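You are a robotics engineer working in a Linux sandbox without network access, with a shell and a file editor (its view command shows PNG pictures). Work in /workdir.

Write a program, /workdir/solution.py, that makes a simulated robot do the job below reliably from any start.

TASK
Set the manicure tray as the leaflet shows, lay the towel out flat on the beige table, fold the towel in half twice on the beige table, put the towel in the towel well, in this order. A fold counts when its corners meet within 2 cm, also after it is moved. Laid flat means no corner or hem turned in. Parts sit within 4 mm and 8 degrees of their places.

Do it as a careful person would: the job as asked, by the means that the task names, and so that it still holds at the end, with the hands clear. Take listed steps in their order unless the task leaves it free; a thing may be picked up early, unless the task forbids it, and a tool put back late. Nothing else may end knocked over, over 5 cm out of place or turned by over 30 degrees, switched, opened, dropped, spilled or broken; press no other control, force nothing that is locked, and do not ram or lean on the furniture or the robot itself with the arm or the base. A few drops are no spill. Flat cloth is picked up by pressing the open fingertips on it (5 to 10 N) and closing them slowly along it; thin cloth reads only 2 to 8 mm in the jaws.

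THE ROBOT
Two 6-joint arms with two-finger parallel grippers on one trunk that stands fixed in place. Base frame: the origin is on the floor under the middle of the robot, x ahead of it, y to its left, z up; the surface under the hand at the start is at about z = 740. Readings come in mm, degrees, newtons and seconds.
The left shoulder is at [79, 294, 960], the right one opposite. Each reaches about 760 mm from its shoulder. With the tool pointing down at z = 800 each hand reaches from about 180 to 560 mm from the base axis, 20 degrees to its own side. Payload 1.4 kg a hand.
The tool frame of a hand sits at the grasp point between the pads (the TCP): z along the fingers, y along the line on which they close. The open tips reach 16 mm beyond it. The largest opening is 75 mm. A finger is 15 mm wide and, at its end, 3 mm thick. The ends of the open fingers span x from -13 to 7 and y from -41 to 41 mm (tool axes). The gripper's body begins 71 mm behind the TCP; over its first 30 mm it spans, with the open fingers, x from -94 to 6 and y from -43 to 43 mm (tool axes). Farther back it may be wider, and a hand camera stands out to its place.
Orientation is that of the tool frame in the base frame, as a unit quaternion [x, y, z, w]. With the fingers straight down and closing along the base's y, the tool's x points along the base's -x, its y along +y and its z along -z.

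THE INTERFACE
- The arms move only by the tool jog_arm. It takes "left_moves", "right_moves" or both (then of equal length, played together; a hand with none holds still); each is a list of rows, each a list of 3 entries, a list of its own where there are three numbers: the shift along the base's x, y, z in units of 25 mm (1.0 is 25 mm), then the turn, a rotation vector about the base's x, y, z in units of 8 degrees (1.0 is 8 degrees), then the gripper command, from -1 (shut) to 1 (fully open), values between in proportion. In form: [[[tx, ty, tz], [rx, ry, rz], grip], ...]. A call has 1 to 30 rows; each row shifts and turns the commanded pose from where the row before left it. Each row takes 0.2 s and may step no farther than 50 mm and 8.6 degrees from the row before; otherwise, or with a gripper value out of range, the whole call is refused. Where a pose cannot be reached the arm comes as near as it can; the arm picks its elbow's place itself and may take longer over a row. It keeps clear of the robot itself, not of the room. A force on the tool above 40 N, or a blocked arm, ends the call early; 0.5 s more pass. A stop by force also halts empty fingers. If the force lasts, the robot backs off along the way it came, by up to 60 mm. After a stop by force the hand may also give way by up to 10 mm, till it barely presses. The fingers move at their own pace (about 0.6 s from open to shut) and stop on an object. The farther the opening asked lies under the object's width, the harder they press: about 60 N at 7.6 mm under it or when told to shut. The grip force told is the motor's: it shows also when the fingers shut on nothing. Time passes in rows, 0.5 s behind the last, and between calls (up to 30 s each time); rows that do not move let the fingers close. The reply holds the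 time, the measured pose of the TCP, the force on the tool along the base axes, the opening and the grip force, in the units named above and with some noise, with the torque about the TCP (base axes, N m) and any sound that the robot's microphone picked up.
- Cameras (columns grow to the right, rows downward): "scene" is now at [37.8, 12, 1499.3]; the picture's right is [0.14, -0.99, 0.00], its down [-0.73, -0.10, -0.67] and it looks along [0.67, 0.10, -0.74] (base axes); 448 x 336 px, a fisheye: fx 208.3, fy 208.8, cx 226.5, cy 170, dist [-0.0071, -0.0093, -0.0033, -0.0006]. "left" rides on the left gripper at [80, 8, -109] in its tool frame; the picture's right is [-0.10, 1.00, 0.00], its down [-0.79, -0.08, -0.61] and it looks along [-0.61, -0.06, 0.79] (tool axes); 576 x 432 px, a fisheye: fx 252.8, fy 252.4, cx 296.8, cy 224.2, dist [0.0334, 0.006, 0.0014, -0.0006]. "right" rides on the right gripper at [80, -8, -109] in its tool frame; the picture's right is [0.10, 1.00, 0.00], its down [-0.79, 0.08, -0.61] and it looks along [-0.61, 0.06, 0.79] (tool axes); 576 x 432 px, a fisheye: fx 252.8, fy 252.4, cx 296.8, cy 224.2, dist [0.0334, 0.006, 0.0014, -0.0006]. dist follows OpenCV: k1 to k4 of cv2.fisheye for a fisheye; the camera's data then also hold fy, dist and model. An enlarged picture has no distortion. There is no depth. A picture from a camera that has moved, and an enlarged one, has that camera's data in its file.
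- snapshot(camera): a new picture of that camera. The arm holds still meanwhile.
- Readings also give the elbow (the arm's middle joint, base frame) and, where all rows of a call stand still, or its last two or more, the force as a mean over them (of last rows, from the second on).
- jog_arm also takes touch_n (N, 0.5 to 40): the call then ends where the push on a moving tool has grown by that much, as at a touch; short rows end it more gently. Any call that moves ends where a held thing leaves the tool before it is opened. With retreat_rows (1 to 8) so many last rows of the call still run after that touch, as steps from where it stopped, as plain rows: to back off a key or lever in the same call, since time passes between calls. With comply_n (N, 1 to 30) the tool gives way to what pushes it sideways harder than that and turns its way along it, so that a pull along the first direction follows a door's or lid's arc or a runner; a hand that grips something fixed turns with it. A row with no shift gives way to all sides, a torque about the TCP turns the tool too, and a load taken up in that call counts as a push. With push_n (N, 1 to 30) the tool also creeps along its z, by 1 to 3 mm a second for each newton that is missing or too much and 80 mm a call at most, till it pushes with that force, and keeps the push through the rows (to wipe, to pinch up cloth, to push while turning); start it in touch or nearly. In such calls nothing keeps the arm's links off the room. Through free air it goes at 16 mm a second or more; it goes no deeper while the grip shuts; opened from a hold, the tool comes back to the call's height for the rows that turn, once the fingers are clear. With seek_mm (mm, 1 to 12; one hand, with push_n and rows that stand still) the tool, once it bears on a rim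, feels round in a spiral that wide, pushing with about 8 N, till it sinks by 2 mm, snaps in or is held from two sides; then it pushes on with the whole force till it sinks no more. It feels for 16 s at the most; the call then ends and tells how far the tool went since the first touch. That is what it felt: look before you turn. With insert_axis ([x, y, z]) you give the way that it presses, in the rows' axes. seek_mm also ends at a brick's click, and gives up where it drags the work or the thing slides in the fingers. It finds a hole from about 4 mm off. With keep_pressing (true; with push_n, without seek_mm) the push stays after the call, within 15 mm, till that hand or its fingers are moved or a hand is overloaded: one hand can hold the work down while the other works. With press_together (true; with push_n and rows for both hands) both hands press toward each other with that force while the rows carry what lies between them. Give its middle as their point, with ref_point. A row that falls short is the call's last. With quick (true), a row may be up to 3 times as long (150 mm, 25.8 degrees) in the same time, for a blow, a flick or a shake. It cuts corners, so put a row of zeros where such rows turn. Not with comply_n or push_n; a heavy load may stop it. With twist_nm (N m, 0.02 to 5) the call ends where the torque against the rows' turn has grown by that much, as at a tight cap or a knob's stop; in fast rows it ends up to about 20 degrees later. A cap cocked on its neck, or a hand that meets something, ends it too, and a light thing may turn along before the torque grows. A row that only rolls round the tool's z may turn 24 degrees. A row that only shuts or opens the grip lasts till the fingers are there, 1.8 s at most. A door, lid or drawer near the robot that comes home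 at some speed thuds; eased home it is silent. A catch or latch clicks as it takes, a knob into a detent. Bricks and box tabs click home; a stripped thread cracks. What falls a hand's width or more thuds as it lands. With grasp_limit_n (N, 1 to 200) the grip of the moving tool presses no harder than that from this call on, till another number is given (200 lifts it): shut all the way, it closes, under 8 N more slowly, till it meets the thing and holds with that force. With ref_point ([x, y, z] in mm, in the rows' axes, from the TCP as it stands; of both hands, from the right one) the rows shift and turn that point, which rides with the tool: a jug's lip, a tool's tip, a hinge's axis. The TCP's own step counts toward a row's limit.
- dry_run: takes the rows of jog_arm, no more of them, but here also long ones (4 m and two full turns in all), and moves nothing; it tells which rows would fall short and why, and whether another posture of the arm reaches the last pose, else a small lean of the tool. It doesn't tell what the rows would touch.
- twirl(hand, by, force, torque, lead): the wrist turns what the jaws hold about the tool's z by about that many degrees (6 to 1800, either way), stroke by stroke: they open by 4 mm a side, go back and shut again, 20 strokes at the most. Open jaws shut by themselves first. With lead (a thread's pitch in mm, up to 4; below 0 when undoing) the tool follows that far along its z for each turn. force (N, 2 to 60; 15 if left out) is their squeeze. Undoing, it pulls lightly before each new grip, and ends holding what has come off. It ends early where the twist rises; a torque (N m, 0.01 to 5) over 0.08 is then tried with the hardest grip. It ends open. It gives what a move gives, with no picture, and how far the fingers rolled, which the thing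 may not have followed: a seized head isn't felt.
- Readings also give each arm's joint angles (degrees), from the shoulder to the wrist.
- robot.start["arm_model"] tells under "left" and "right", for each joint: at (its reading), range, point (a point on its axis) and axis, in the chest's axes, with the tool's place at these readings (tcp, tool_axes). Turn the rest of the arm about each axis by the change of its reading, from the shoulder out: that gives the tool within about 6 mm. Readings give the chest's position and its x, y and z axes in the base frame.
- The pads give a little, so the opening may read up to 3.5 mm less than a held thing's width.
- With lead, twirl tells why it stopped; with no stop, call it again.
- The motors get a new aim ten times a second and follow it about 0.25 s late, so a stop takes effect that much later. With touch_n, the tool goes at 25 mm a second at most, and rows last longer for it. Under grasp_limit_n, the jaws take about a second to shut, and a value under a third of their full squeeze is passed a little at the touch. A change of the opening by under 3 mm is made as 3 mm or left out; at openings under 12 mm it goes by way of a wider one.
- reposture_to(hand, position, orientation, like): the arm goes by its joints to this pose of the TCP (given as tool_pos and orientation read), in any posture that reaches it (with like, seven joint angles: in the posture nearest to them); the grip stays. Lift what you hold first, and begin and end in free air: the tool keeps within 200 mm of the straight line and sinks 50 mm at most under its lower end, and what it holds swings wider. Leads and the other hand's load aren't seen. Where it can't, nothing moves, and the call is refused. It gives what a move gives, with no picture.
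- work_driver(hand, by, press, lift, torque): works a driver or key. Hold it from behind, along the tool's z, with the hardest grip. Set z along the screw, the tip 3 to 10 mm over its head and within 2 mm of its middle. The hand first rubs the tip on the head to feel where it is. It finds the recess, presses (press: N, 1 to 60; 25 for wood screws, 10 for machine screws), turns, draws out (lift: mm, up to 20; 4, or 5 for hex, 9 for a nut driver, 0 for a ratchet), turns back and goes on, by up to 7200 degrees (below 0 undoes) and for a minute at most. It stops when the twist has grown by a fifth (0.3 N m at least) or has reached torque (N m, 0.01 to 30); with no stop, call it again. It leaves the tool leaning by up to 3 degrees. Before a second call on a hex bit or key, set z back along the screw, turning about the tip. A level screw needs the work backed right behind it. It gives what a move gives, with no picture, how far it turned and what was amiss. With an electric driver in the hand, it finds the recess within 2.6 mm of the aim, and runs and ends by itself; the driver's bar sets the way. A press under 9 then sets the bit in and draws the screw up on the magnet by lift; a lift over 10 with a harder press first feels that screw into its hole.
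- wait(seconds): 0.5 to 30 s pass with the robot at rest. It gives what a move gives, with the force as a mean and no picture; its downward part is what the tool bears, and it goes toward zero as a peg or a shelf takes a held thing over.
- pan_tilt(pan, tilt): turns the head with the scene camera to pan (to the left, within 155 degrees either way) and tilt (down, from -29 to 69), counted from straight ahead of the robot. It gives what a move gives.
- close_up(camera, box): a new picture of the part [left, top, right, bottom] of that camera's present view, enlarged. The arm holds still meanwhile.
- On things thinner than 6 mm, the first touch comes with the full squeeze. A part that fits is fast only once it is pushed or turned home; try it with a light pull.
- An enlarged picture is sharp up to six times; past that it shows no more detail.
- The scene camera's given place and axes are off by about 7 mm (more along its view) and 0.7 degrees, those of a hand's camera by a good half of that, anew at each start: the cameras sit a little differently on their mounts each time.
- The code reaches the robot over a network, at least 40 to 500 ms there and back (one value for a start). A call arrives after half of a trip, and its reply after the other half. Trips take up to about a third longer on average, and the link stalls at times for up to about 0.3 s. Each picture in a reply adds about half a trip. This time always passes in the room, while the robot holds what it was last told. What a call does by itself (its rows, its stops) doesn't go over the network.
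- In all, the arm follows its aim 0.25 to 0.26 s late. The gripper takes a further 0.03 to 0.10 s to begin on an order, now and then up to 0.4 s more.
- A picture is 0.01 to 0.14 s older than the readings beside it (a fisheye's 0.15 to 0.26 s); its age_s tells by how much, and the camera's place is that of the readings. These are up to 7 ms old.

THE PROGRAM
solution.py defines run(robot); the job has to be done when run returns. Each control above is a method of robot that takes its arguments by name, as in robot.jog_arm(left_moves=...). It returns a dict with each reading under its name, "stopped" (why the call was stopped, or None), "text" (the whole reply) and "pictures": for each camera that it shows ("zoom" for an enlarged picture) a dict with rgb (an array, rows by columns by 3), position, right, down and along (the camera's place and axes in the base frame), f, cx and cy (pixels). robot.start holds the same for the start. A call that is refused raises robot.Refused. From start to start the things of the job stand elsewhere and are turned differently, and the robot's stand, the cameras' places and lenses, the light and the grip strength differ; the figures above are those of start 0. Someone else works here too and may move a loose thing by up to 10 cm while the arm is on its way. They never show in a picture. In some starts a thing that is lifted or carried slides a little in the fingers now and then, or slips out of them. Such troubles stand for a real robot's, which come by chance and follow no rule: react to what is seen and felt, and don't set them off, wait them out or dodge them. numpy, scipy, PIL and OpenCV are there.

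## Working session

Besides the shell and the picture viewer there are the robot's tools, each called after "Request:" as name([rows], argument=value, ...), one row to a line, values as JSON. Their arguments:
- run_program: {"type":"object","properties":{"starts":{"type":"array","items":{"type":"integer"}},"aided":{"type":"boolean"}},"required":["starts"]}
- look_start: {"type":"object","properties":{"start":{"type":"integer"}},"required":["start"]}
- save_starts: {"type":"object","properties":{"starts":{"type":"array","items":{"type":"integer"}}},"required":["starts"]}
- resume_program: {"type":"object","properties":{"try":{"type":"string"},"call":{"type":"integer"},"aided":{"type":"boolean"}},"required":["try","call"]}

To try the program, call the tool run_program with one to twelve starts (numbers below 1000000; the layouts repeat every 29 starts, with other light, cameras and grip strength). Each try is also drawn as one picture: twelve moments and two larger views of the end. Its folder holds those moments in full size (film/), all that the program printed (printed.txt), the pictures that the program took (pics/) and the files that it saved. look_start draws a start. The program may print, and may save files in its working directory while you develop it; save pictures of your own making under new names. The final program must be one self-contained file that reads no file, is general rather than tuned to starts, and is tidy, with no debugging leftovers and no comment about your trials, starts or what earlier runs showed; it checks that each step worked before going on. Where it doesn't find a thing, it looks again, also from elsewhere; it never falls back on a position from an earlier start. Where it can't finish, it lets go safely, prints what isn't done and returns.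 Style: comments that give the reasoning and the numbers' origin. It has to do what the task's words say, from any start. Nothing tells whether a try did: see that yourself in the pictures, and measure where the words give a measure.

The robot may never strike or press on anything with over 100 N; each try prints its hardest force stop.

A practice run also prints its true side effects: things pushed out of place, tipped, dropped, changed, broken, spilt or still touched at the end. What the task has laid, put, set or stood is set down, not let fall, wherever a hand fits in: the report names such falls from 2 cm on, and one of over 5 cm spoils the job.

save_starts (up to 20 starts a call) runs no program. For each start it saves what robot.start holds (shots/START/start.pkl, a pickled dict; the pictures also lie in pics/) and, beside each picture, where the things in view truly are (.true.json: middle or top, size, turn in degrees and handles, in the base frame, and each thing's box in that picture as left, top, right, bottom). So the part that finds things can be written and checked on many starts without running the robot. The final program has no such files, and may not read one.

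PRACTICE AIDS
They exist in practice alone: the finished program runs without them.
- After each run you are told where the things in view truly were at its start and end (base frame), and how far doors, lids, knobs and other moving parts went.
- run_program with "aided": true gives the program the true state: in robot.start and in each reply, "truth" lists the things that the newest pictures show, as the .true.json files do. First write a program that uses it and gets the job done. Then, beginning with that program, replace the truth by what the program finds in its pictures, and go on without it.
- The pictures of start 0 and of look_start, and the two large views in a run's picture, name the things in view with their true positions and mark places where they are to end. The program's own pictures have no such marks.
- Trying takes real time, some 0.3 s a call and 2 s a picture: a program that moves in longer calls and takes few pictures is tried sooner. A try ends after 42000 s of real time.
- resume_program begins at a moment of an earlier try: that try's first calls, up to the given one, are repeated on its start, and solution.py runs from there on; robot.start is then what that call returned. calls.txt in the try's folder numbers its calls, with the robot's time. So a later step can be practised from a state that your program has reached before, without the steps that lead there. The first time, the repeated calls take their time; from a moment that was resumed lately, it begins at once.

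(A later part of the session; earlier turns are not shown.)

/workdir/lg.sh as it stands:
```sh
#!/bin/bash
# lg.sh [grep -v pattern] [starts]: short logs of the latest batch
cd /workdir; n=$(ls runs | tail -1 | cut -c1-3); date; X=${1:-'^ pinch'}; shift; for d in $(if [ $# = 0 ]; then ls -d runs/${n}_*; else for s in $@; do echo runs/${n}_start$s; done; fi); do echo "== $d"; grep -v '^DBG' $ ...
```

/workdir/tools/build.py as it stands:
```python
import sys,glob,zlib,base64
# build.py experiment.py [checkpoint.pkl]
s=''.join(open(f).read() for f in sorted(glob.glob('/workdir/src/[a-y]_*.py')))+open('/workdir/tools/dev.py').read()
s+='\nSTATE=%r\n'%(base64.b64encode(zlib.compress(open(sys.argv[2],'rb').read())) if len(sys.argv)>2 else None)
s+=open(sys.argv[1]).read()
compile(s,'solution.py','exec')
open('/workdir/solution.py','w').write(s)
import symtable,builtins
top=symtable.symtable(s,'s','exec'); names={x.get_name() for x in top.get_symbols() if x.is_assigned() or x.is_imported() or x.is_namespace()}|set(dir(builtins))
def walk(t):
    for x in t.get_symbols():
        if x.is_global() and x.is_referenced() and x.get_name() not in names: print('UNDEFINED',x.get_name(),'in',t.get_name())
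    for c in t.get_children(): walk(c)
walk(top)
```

View /workdir/v/m.png

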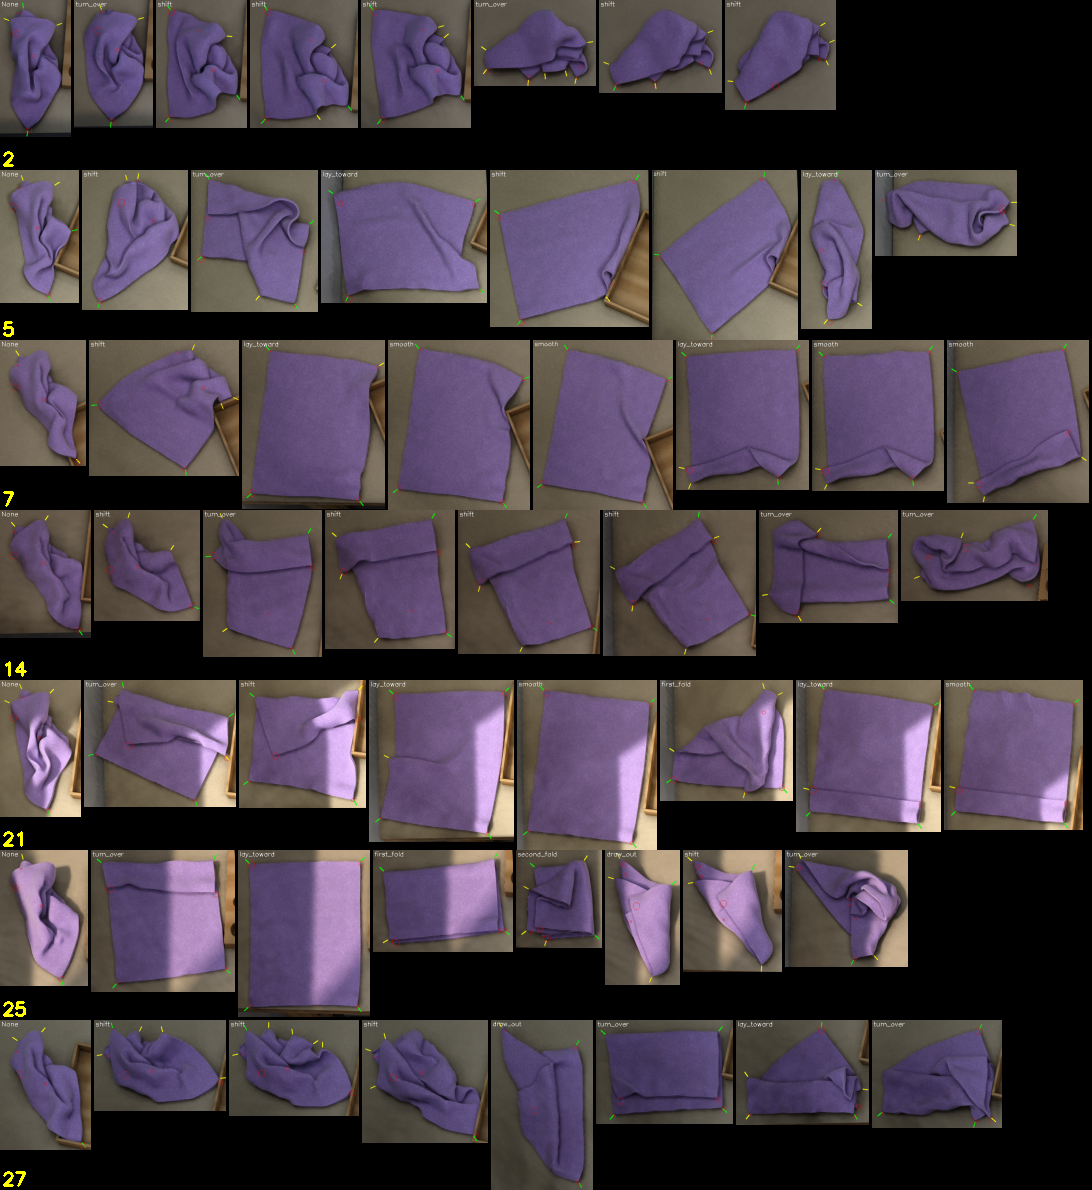

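```bash
cd /workdir && W=200 ./lg.sh 'xxx' 7 21 25 | grep -v "^smooth\|^None" | head -64
```

```text
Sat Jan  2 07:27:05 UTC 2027
== runs/045_start7
site [230. 224.] 0.0 fold -1 [260. 224.] 0.0 202.0 521.0
 pinch left [520.  258.5] L 2 op 56.0 cost 0 yaw 41 tilt 0 -> 3.5
shift t 46 open 0.59 top 790.0 area 499 rect [242. 256.]
 pinch left [498.5 448.4] L 1 op 54.0 cost 35 yaw 77 tilt 30 -> 3.8
 pinch right [369.6 270.3] L 1 op 54.0 cost 37 yaw 42 tilt 49 -> 4.0
  let ['r miss [1,8,3] slant 2 yaw 1','l miss [0,-5,-3] slant 10 yaw -4'] [[265,245],[264,466]] [[558,441,743],[520,188,743],[262,234,775],[247,484,771]]
lay_toward t 129 open 0.98 top 772.0 area 837 rect [342. 260.]
 pinch left [506.4 321.2] L 1.5 op 54.0 cost 0 yaw -98 tilt 0 -> 4.2
 pinch left [564.5 315.2] L 1.5 op 54.0 cost 11 yaw -114 tilt 20 -> 4.2
 pinch left [400.1 450.1] L 1 op 54.0 cost 16 yaw 89 tilt 30 -> 3.8
 pinch right [359.4 232.1] L 1 op 54.0 cost 16 yaw 76 tilt 30 -> 3.8
  let ['r miss [10,32,26] slant 8 yaw 0','l miss [-10,-5,-4] slant 10 yaw -1'] [[274,269],[254,466]] [[537,495,743],[552,237,744],[275,261,802],[249,485,775]]
lay_toward t 275 open 0.87 top 774.0 area 729 rect [305. 273.]
 pinch left [508.7 369.4] L 1.5 op 54.0 cost 0 yaw -87 tilt 0 -> 4.5
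 pinch left [411.5 383.3] L 1.5 op 54.0 cost 0 yaw -71 tilt 0 -> 6.9
TROUBLE cap
== runs/045_start21
site [230. 264.] -5.0 fold -1 [280. 272.] 0.0 196.0 533.0
 pinch left [487.7 350.4] L 2 op 56.0 cost 18 yaw 2 tilt 20 -> 8.7
 pinch right [341.6 301.8] L 1 op 54.0 cost 38 yaw 61 tilt 49 -> 6.1
turn_over t 107 open 0.57 top 779.0 area 495 rect [210. 289.]
 pinch left [366.6 329.2] L 1 op 54.0 cost 0 yaw 62 tilt 0 -> 4.6
shift t 135 open 0.61 top 782.0 area 521 rect [258. 253.]
 pinch left [306.7 468. ] L 1 op 54.0 cost 17 yaw -269 tilt 30 -> 4.2
 pinch right [266.6 251. ] L 1 op 54.0 cost 19 yaw 88 tilt 30 -> 3.8
  let ['r miss [5,1,3] slant 10 yaw 0','l miss [0,-3,-2] slant 20 yaw 0'] [[270,275],[286,504]] [[281,522,782],[271,273,778],[538,236,745],[531,493,749]]
lay_toward t 211 open 0.94 top 761.0 area 812 rect [335. 267.]
 pinch left [502.3 359. ] L 1.5 op 54.0 cost 0 yaw -88 tilt 0 -> 4.2
 pinch left [322.7 501.6] L 1 op 54.0 cost 30 yaw -268 tilt 44 -> 3.4
 pinch right [297.7 280.6] L 1 op 54.0 cost 25 yaw 77 tilt 44 -> 3.4
Towel: the free hem has not come down flat
  let ['r miss [-6,3,-16] slant 30 yaw -11'] [[479,288]] [[495,529,874],[477,282,856],[276,282,743],[303,539,743]]
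  let ['l miss [1,0,-1] slant 0 yaw 0'] [[298,348]] [[306,372,762],[458,325,747],[280,281,743],[301,538,746]]
first_fold t 324 open 0.45 top 784.0 area 409 rect [241. 262.]
   GAPS [192.  85. 174. 183. 265. 257.] [[-13,85],[176,49],[0,0],[11,257]] [750 747 743 746]
 pinch left [337.5 505.6] L 1 op 54.0 cost 35 yaw -267 tilt 44 -> 3.8
 pinch right [322.9 294.4] L 1 op 54.0 cost 31 yaw 77 tilt 44 -> 4.2
  let ['r miss [5,4,13] slant 1 yaw 0','l miss [0,2,0] slant 0 yaw 0'] [[270,278],[284,494]] [[561,491,743],[523,238,743],[267,269,787],[273,519,768]]
lay_toward t 399 open 0.86 top 758.0 area 735 rect [290. 263.]
 pinch left [508.2 373.4] L 1.5 op 54.0 cost 0 yaw -98 tilt 0 -> 4.2
TROUBLE cap
== runs/045_start25
site [280. 160.] 0.0 fold -1 [290. 160.] 0.0 268.0 472.0
 pinch left [545.7 278.9] L 2 op 56.0 cost 7 yaw 30 tilt 0 -> 6.6
 pinch right [405.6 200.2] L 1 op 54.0 cost 28 yaw 53 tilt 44 -> 6.2
turn_over t 98 open 0.79 top 760.0 area 702 rect [289. 263.]
 pinch left [358.3 386.5] L 1 op 54.0 cost 15 yaw -77 tilt 10 -> 3.8
 pinch right [386.5 162.1] L 1 op 54.0 cost 15 yaw -257 tilt 20 -> 5.0
  let ['r miss [5,2,4] slant 11 yaw 0','l miss [0,0,0] slant 10 yaw -0'] [[319,175],[314,407]] [[309,427,780],[319,175,782],[609,163,747],[606,421,743]]
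lay_toward t 182 open 1.0 top 748.0 area 873 rect [343. 262.]
 pinch left [313.1 409.9] L 1 op 54.0 cost 12 yaw -82 tilt 20 -> 3.7
 pinch right [312.9 182.2] L 1 op 54.0 cost 17 yaw 82 tilt 38 -> 3.8
  let ['r miss [2,3,6] slant 14 yaw -3','l miss [2,-2,-3] slant 10 yaw -1'] [[353,173],[330,400]] [[327,413,788],[354,163,783],[318,148,743],[292,403,751]]
first_fold t 276 open 0.52 top 760.0 area 455 rect [175. 272.]
   GAPS [251. 264.   9.  13. 244. 257.] [[7,264],[1,13],[0,0],[1,257]] [754 751 743 745]
 pinch left [377.9 199.1] L 2 op 58.0 cost 43 yaw -3 tilt 44 -> 7.8
  let ['l miss [-3,-2,-2] slant 13 yaw 2'] [[358,371]] [[294,403,754],[319,347,804],[323,352,785],[287,396,744]]
second_fold t 310 open 0.28 top 789.0 area 242 rect [179. 158.]
   GAPS [29. 17. 10. 21. 39. 26.] [[7,7],[19,34],[23,14],[0,0]] [750 758 763 743]
 pinch left [420.7 386.2] L 1 op 60.0 cost 9 yaw -43 tilt 20 -> 5.8
draw_out t 358 open 0.26 top 787.0 area 221 rect [285. 125.]
 pinch left [359.5 234.8] L 2 op 64.0 cost 6 yaw 8 tilt 0 -> 8.8
```

```bash
cd /workdir; wc -l src/*.py tools/*.py; cat b.sh; cat exp22.py
```

```text
   112 src/a_geom.py
    49 src/b_cam.py
    61 src/c_edges.py
   127 src/d_tray.py
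   279 src/e_arm.py
   191 src/f_room.py
   247 src/g_rig.py
   270 src/m_cloth.py
   385 src/n_towel.py
   120 src/o_fold.py
    14 tools/build.py
     9 tools/ck.py
    17 tools/common.py
    61 tools/dev.py
   118 tools/devcloth.py
    18 tools/kin0.py
     9 tools/ls.py
    29 tools/mock.py
     9 tools/mont.py
    27 tools/plan_test.py
    10 tools/rows.py
    17 tools/t1.py
    15 tools/t10.py
    32 tools/t11.py
    23 tools/t12.py
    21 tools/t13.py
    14 tools/t14.py
    17 tools/t2.py
    11 tools/t3.py
    16 tools/t4.py
    17 tools/t5.py
    39 tools/t6.py
    33 tools/t7.py
    22 tools/t8.py
    10 tools/t9.py
  2449 total
#!/bin/bash
cd /workdir; python - > /tmp/cals.py <<'E'
import glob,pickle,numpy as np
L=lambda x: x.tolist() if isinstance(x,np.ndarray) else [L(y) for y in x] if isinstance(x,(list,tuple)) else x
d={f.split('start')[1].split('/')[0]:L(pickle.load(open(f,'rb'))) for f in sorted(glob.glob('runs/*/cal.pkl'))}
print('CALS=%r'%list(d.values()))
E
cat /tmp/cals.py tools/devcloth.py $1 > /tmp/e.py; python tools/build.py /tmp/e.py $2
def run(robot):
    robot=Counted(robot); tx=tuple(int(v) for v in robot.truth['manicure tray']['centre'][:2]); rig=load_cal(robot); true_solids(rig,robot); T=Towel(rig); tell_stops(rig); spy(robot,T,False); F=Folding(T); watch(robot,T)
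    print('site',T.site.origin,direction(T.site.ahead),'fold',F.side,F.site.origin,direction(F.site.ahead),rig.front,rig.side)
    if tx==(430,-27):
        def second_fold(o):
            for vec,force in (((-10,0),2),((10,0),2),((0,10),2),((0,-10),4),((-10,0),4)):
                m,ah,(l,w)=o.rectangle(); slide(T,m+(35-l/2)*ah,np.array(vec,float),force); T.last='fold slid'; o=T.look()
            raise SystemError('end')
        F.second_fold=second_fold
    elif tx==(427,31):
        def put_in_well(o):
            for vec,force in (((0,10),2),((0,-10),2),((10,0),2),((0,10),4)):
                m,ah,(l,w)=o.rectangle(); slide(T,m+(40-l/2)*ah-(w/2-40)*left_of(ah),np.array(vec,float),force,14); T.last='fold slid'; o=T.look()
            raise SystemError('end')
        F.put_in_well=put_in_well
    else: capped(T,8)
    try: F.finish(); print('DONE')
    except (Trouble,SystemError) as e: print('TROUBLE',e)
```

```bash
cd /workdir; cat src/a_geom.py src/b_cam.py src/c_edges.py src/d_tray.py
```

```text
import contextlib
import math
import re
import time

import cv2
import numpy as np
from scipy import ndimage, optimize, spatial
from scipy.sparse import csgraph
from scipy.spatial.transform import Rotation

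TABLE_Z = 740.0
UP = np.array([0.0, 0.0, 1.0])
DOWN_TOOL = np.diag([-1.0, 1.0, -1.0])      # fingers down, closing along the base's y


def unit(v):
    v = np.asarray(v, float)
    return v / (np.linalg.norm(v) + 1e-12)


def rot(vec):
    """Rotation matrix of a rotation vector in radians."""
    return cv2.Rodrigues(np.asarray(vec, float).reshape(3, 1))[0]


def rotvec(R):
    return Rotation.from_matrix(R).as_rotvec()


def about(axis, deg):
    """Rotation matrices about a base axis, for one angle or an array of them."""
    c, s = np.cos(np.radians(deg)), np.sin(np.radians(deg))
    R, i, j = np.zeros(np.shape(deg) + (3, 3)), (axis + 1) % 3, (axis + 2) % 3
    R[..., axis, axis], R[..., i, i], R[..., j, j], R[..., j, i], R[..., i, j] = 1.0, c, c, s, -s
    return R


def rx(deg):
    return about(0, deg)


def ry(deg):
    return about(1, deg)


def rz(deg):
    return about(2, deg)


def combinations(*values):
    """Every combination of the given values, as one array for each."""
    return [grid.ravel() for grid in np.meshgrid(*values, indexing="ij")]


def wrap(deg, period=360.0):
    return (deg + period / 2) % period - period / 2


def tool_R(yaw=0.0, pitch=0.0, roll=0.0):
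    """Tool axes: fingers down, tipped outward by pitch and sideways by roll, then turned by yaw."""
    return rz(yaw) @ ry(np.negative(pitch)) @ rx(roll) @ DOWN_TOOL


# Link lengths and joint ranges are those of robot.start["arm_model"], moved to
# the posture in which the upper arm stands upright and the tool points down.
SIDE = {"left": 1.0, "right": -1.0}
UPPER_ARM = 264.0
FOREARM = np.array([245.0, 0.0, 60.0])
WRIST_DROP = 74.0
TCP_FROM_WRIST = np.array([44.0, 0.0, 166.3])
JOINT_LOW = np.array([-148.0, -88.0, -88.0, -178.0, -88.0, -118.0])
JOINT_HIGH = np.array([148.0, 118.0, 85.0, -2.0, 88.0, 118.0])


def forward(hand, q, links=False):
    """The tool's place and axes at six angles about the base's own axes (or at many such sets)."""
    R = rz(q[..., 0])
    shoulder = np.array([60.0, 300.0 * SIDE[hand], 960.0]) + R[..., 0] * 20.0
    R = R @ ry(q[..., 1])
    elbow = shoulder + R[..., 2] * UPPER_ARM
    R = R @ ry(q[..., 2])
    pitch_joint = elbow + R @ FOREARM
    R = R @ ry(q[..., 3])
    wrist, outward = pitch_joint - R[..., 2] * WRIST_DROP, R[..., 0]
    R = R @ rx(q[..., 4]) @ rz(q[..., 5]) @ DOWN_TOOL
    p = wrist + R @ TCP_FROM_WRIST
    return (p, R, (shoulder, elbow, pitch_joint, wrist, outward)) if links else (p, R)


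def inverse(hand, p, R):
    """Joint angles (elbow up) for tool poses. One out of reach gives a straight elbow."""
    w = p - R @ TCP_FROM_WRIST - np.array([60.0, 300.0 * SIDE[hand], 960.0])
    q1 = np.arctan2(w[..., 1], w[..., 0])
    M = rz(-np.degrees(q1)) @ R @ DOWN_TOOL
    q5 = np.arcsin(np.clip(-M[..., 1, 2], -1, 1))
    pitch = np.arctan2(M[..., 0, 2], M[..., 2, 2])
    q6 = np.arctan2(M[..., 1, 0], M[..., 1, 1])
    r = np.hypot(w[..., 0], w[..., 1]) - 20.0 + WRIST_DROP * np.sin(pitch)
    z = w[..., 2] + WRIST_DROP * np.cos(pitch)
    fore = math.hypot(FOREARM[0], FOREARM[2])
    c = np.clip((r * r + z * z - UPPER_ARM ** 2 - fore ** 2) / (2 * UPPER_ARM * fore), -1, 1)
    bend = np.arccos(c)
    q2 = np.arctan2(r, z) - np.arctan2(fore * np.sin(bend), UPPER_ARM + fore * c)
    q3 = bend - math.atan2(FOREARM[0], FOREARM[2])
    return np.degrees(np.stack([q1, q2, q3, pitch - q2 - q3, q5, q6], -1))


def joint_margin(q):
    """Degrees to the nearest joint limit; a nearly straight elbow counts as one."""
    bend = q[..., 2] + math.degrees(math.atan2(FOREARM[0], FOREARM[2]))
    return np.minimum(np.minimum(q - JOINT_LOW, JOINT_HIGH - q).min(-1), (bend - 14.0) / 2)


class View:
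    """One picture with its camera: maps between pixels and the base frame."""

    def __init__(self, pic):
        self.rgb = np.asarray(pic["rgb"])
        self.p = np.array(pic["position"], float)
        u, _, vt = np.linalg.svd(np.column_stack([pic["right"], pic["down"], pic["along"]]))
        self.R = u @ vt
        self.f = np.array([pic["f"], pic.get("fy", pic["f"])], float)
        self.c = np.array([pic["cx"], pic["cy"]], float)
        self.dist = np.array(pic["dist"], float) if pic.get("model") == "fisheye" else None

    def _bend(self, theta):
        t2, k = theta * theta, self.dist
        return theta * (1 + t2 * (k[0] + t2 * (k[1] + t2 * (k[2] + t2 * k[3]))))

    def pixels(self, X):
        """Pixels of points given in the camera's own axes."""
        if self.dist is None:
            return X[..., :2] / np.maximum(X[..., 2:], 1e-3) * self.f + self.c
        r = np.hypot(X[..., 0], X[..., 1]) + 1e-9
        theta = np.minimum(np.arctan2(r, X[..., 2]), 1.6)
        return X[..., :2] * (self._bend(theta) / r)[..., None] * self.f + self.c

    def project(self, P):
        return self.pixels((np.asarray(P, float) - self.p) @ self.R)

    def own_rays(self, px):
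        m = (np.asarray(px, float) - self.c) / self.f
        r = np.linalg.norm(m, axis=-1, keepdims=True) + 1e-9
        theta = np.arctan(r) if self.dist is None else r.copy()
        if self.dist is not None:
            for _ in range(8):
                theta = np.minimum(theta + r - self._bend(theta), 1.6)
        return np.concatenate([m / r * np.sin(theta), np.cos(theta)], -1)

    def rays(self, px):
        return self.own_rays(px) @ self.R.T

    def on_plane(self, px, z):
        d = self.rays(px)
        return self.p + d * ((z - self.p[2]) / np.minimum(d[..., 2], -1e-3))[..., None]

    def inside(self, px, border=2):
        h, w = self.rgb.shape[:2]
        return ((px[..., 0] >= border) & (px[..., 0] <= w - 1 - border)
                & (px[..., 1] >= border) & (px[..., 1] <= h - 1 - border))


def log_colour(rgb):
    """In log colour a change of light or of colour cast is only an offset."""
    return np.log(np.asarray(rgb, np.float32) + 6.0)


def sample(image, px):
    px = np.asarray(px, np.float32)
    flat = px.reshape(-1, 2)
    pad = -len(flat) % 256                     # cv2.remap takes no very long rows
    grid = np.vstack([flat, np.zeros((pad, 2), np.float32)]).reshape(-1, 256, 2)
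    out = cv2.remap(image, grid, None, cv2.INTER_LINEAR, borderMode=cv2.BORDER_REPLICATE)
    return out.reshape(len(flat) + pad, -1)[:len(flat)].reshape(px.shape[:-1] + image.shape[2:])


def edge_normals(view, X, along, out):
    """Pixels and outward unit normals of edge points (all in the camera's axes)."""
    px = view.pixels(X)
    t = view.pixels(X + 0.3 * along) - px
    n = np.stack([t[:, 1], -t[:, 0]], 1)
    n /= np.linalg.norm(n, axis=1, keepdims=True) + 1e-9
    side = ((view.pixels(X + 0.3 * out) - px) * n).sum(1)
    return px, n * np.where(side < 0, -1, 1)[:, None]


def profiles(image, px, n, reach, step=0.5):
    """Colour along each normal, averaged over three lines side by side."""
    s = np.arange(-reach, reach + 0.01, step)
    t = np.stack([-n[:, 1], n[:, 0]], 1)
    line = px[:, None] + s[None, :, None] * n[:, None]
    return s, sum(sample(image, line + k * t[:, None]) for k in (-1.0, 0.0, 1.0)) / 3


def best_peaks(s, score):
    """Place (finer than a step) and height of each row's highest inner peak."""
    peak = (score[:, 1:-1] >= score[:, :-2]) & (score[:, 1:-1] > score[:, 2:])
    k = np.where(peak, score[:, 1:-1], -1).argmax(1) + 1
    i = np.arange(len(k))
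    a, b, c = score[i, k - 1], score[i, k], score[i, k + 1]
    shift = np.clip(0.5 * (a - c) / np.minimum(a - 2 * b + c, -1e-9), -0.5, 0.5)
    return s[k] + shift * (s[1] - s[0]), np.where(peak[i, k - 1], b, 0.0)


def robust_step(J, r, w, prior_info, prior_off, scale):
    """Gauss-Newton step with Cauchy weights, so that stray edges count little."""
    d = np.zeros(J.shape[1])
    for k in range(6):
        e = r - J @ d
        c = scale * (2.0 if k < 2 else 1.0)
        ww = w / (1 + (e / c) ** 2) ** 2
        H = J.T @ (J * ww[:, None])
        d = np.linalg.solve(H + prior_info, J.T @ (ww * r) - prior_info @ prior_off)
    return d, H, r - J @ d


def pose_jacobian(view, X, n, centre):
    """Change of the edges along their normals for a small shift and a turn about centre."""
    px = view.pixels(X)
    g = np.stack([((view.pixels(X + 0.05 * e) - px) * n).sum(1) / 0.05 for e in np.eye(3)], 1)
    return np.hstack([g, np.cross(X - centre, g)])


# The tray in its own axes (origin on the table under its middle, the holes
# toward +y), measured in rectified close-ups: x, y, half width, half length
# (None for a round hole). Which part goes where is the leaflet's "from above".
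TRAY_HALF = np.array([115.0, 155.0])
TRAY_TOP, TRAY_FLOOR = 24.0, 6.0
WELL_CENTRE, WELL_HALF = np.array([0.0, -62.0]), np.array([109.0, 87.0])
HOLES = {
    "lotion": (-82.0, 122.0, 19.0, None), "cleanser": (-18.0, 122.0, 16.0, None),
    "block": (38.0, 122.0, 13.7, 13.7), "file": (90.0, 122.0, 9.2, 3.2),
    "cup": (-76.0, 60.0, 24.5, None), "jar": (-10.0, 60.0, 21.0, None),
    "pot": (46.0, 60.0, 14.8, None), "pusher": (94.0, 60.0, 7.0, None)}


def outline(x, y, a, b, gap=4.0):
    """Points on a circle or a rectangle, with their outward directions."""
    if b is None:
        t = np.linspace(0, 2 * np.pi, int(2 * np.pi * a / gap) + 6, endpoint=False)
        n = np.stack([np.cos(t), np.sin(t)], 1)
        return np.array([x, y]) + a * n, n
    pts, out = [], []
    for nx, ny in ((1, 0), (-1, 0), (0, 1), (0, -1)):
        half = b if nx else a
        k = int(2 * half / gap) + 1
        s = (np.arange(k) + 0.5) / k * 2 * (half - 1) - (half - 1)
        pts.append(np.array([x + nx * a, y + ny * b]) + s[:, None] * [abs(ny), abs(nx)])
        out.append(np.tile([nx, ny], (k, 1)))
    return np.vstack(pts), np.vstack(out).astype(float)


def tray_edges(eye, filled=()):
    """Edge points of the tray seen from eye (tray axes), outward directions, and
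    whether each is on the outside (wood against table) or a rim (dark against lit)."""
    shapes = [outline(*h) for name, h in HOLES.items() if name not in filled]
    shapes.append(outline(*WELL_CENTRE, *WELL_HALF, gap=8.0))
    rims = sum(len(p) for p, _ in shapes)
    shapes.append(outline(0.0, 0.0, *TRAY_HALF, gap=8.0))
    p, n = np.vstack([p for p, _ in shapes]), np.vstack([n for _, n in shapes])
    outside = np.arange(len(p)) >= rims
    wall_in_view = outside & (((eye[:2] - p) * n).sum(1) > 0)
    return np.c_[p, np.where(wall_in_view, 0.0, TRAY_TOP)], np.c_[n, np.zeros(len(n))], outside


def warmth(log_rgb):
    return log_rgb[..., 0] - log_rgb[..., 2]


class TrayFit:
    """Pose of the tray in a camera's axes (X = R @ P + t), fitted to its edges."""

    def __init__(self, view, R, t, filled=()):
        self.view, self.R, self.t, self.filled = view, R, t, filled
        self.image = cv2.GaussianBlur(log_colour(view.rgb), (0, 0), 0.6)
        top = np.array([[x, y, TRAY_TOP] for x in range(-100, 101, 10) for y in (-110, -60, -10, 92)])
        px = view.pixels(top @ R.T + t)
        colours = sample(self.image, px[view.inside(px)]) if view.inside(px).any() else np.zeros((1, 3))
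        self.wood = np.percentile(warmth(colours), 70)
        self.share, self.count, self.info, self.rms = 0.0, 0, np.zeros((6, 6)), 9.0

    def _edges(self):
        P, N, outside = tray_edges(-self.R.T @ self.t, self.filled)
        X = P @ self.R.T + self.t
        px, n = edge_normals(self.view, X, np.cross(N, UP) @ self.R.T, N @ self.R.T)
        ok = self.view.inside(px, 4) & (X[:, 2] > 0.45 * np.linalg.norm(X, axis=1))
        return P[ok], X[ok], px[ok], n[ok], outside[ok]

    def _scores(self, px, n, outside, reach, width=2):
        s, c = profiles(self.image, px, n, reach + width * 0.5 + 0.5)
        inner, outer = c[:, :-2 * width], c[:, 2 * width:]
        d = outer - inner
        wood_in = warmth(inner) > self.wood - 0.27
        wood_out = warmth(outer) > self.wood - 0.27
        lit = outer.mean(2) > 3.6
        # Steps of plain brightness: those of its logarithm peak on an edge's dark side.
        light = np.exp(c.mean(2))
        step = (light[:, 2 * width:] - light[:, :-2 * width]) / light.mean(1, keepdims=True)
        rim = step * (wood_in & wood_out & lit)
        side = np.minimum(-1.5 * warmth(d), 1.0) * (wood_in & lit & (np.abs(outer[..., 1] - outer[..., 0] + 0.1) < 0.25))
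        return s[width:-width], np.where(outside[:, None], side, rim), wood_in | wood_out

    def search(self, degrees):
        """Coarse start: try turns of the camera, which is what the arm's readings miss most."""
        P, X, px, n, outside = self._edges()
        if len(P) < 30:
            return self
        blur = cv2.GaussianBlur(self.image, (0, 0), 2.0 * self.view.f[0] / 250)
        wood = cv2.erode((warmth(self.image) > self.wood - 0.45).astype(np.float32), np.ones((5, 5)))
        maps = [blur.mean(2), -1.5 * warmth(blur)]
        grad = [np.dstack([cv2.Sobel(m, cv2.CV_32F, 1, 0), cv2.Sobel(m, cv2.CV_32F, 0, 1)]) for m in maps]
        grad[0] *= wood[..., None]
        steps = np.arange(-degrees, degrees + 0.1, 0.75)
        best = -1e9
        for roll in np.arange(-degrees, degrees + 0.1, 2.0):
            turns = np.array([rz(roll) @ rx(a) @ ry(b) for a in steps for b in steps])
            q = self.view.pixels(np.einsum("kij,nj->kni", turns, X[::2]))
            g = np.where(outside[::2, None], sample(grad[1], q), sample(grad[0], q))
            score = (np.clip((g * n[::2]).sum(2), -0.1, 0.4) * self.view.inside(q)).sum(1)
            if score.max() > best:
                best, turn = score.max(), turns[score.argmax()]
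        self.R, self.t = turn @ self.R, turn @ self.t
        return self

    def refine(self, reaches=(9, 6, 4, 3, 2, 2)):
        # The prior is weak (30 mm, 6 degrees); it only holds what the edges leave open.
        prior = np.diag([1 / 30.0 ** 2] * 3 + [1 / 0.1 ** 2] * 3)
        moved = np.zeros(6)
        for reach in reaches:
            P, X, px, n, outside = self._edges()
            if len(P) < 30:
                return self
            s, score, woody = self._scores(px, n, outside, reach)
            off, strength = best_peaks(s, score * np.exp(-0.3 * (s / reach) ** 2))
            ok = strength > 0.07
            if ok.sum() < 25:
                return self
            J = pose_jacobian(self.view, X, n, np.zeros(3))
            w = np.clip(strength[ok] / 0.25, 0, 1) * np.where(outside[ok], 0.5, 1.0)
            d, H, e = robust_step(J[ok], off[ok], w, prior, moved, max(1.0, reach / 2))
            moved += d
            self.R, self.t = rot(d[3:]) @ self.R, rot(d[3:]) @ self.t + d[:3]
        good = np.abs(e) < 1.0
        self.count, self.info = int(good.sum()), H
        self.share = self.count / max(1, woody.any(1).sum())
        self.rms = float(np.sqrt(np.mean(e[good] ** 2))) if good.any() else 9.0
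        self.found = (P[ok], px[ok] + off[ok, None] * n[ok], n[ok], e, outside[ok])
        return self
```

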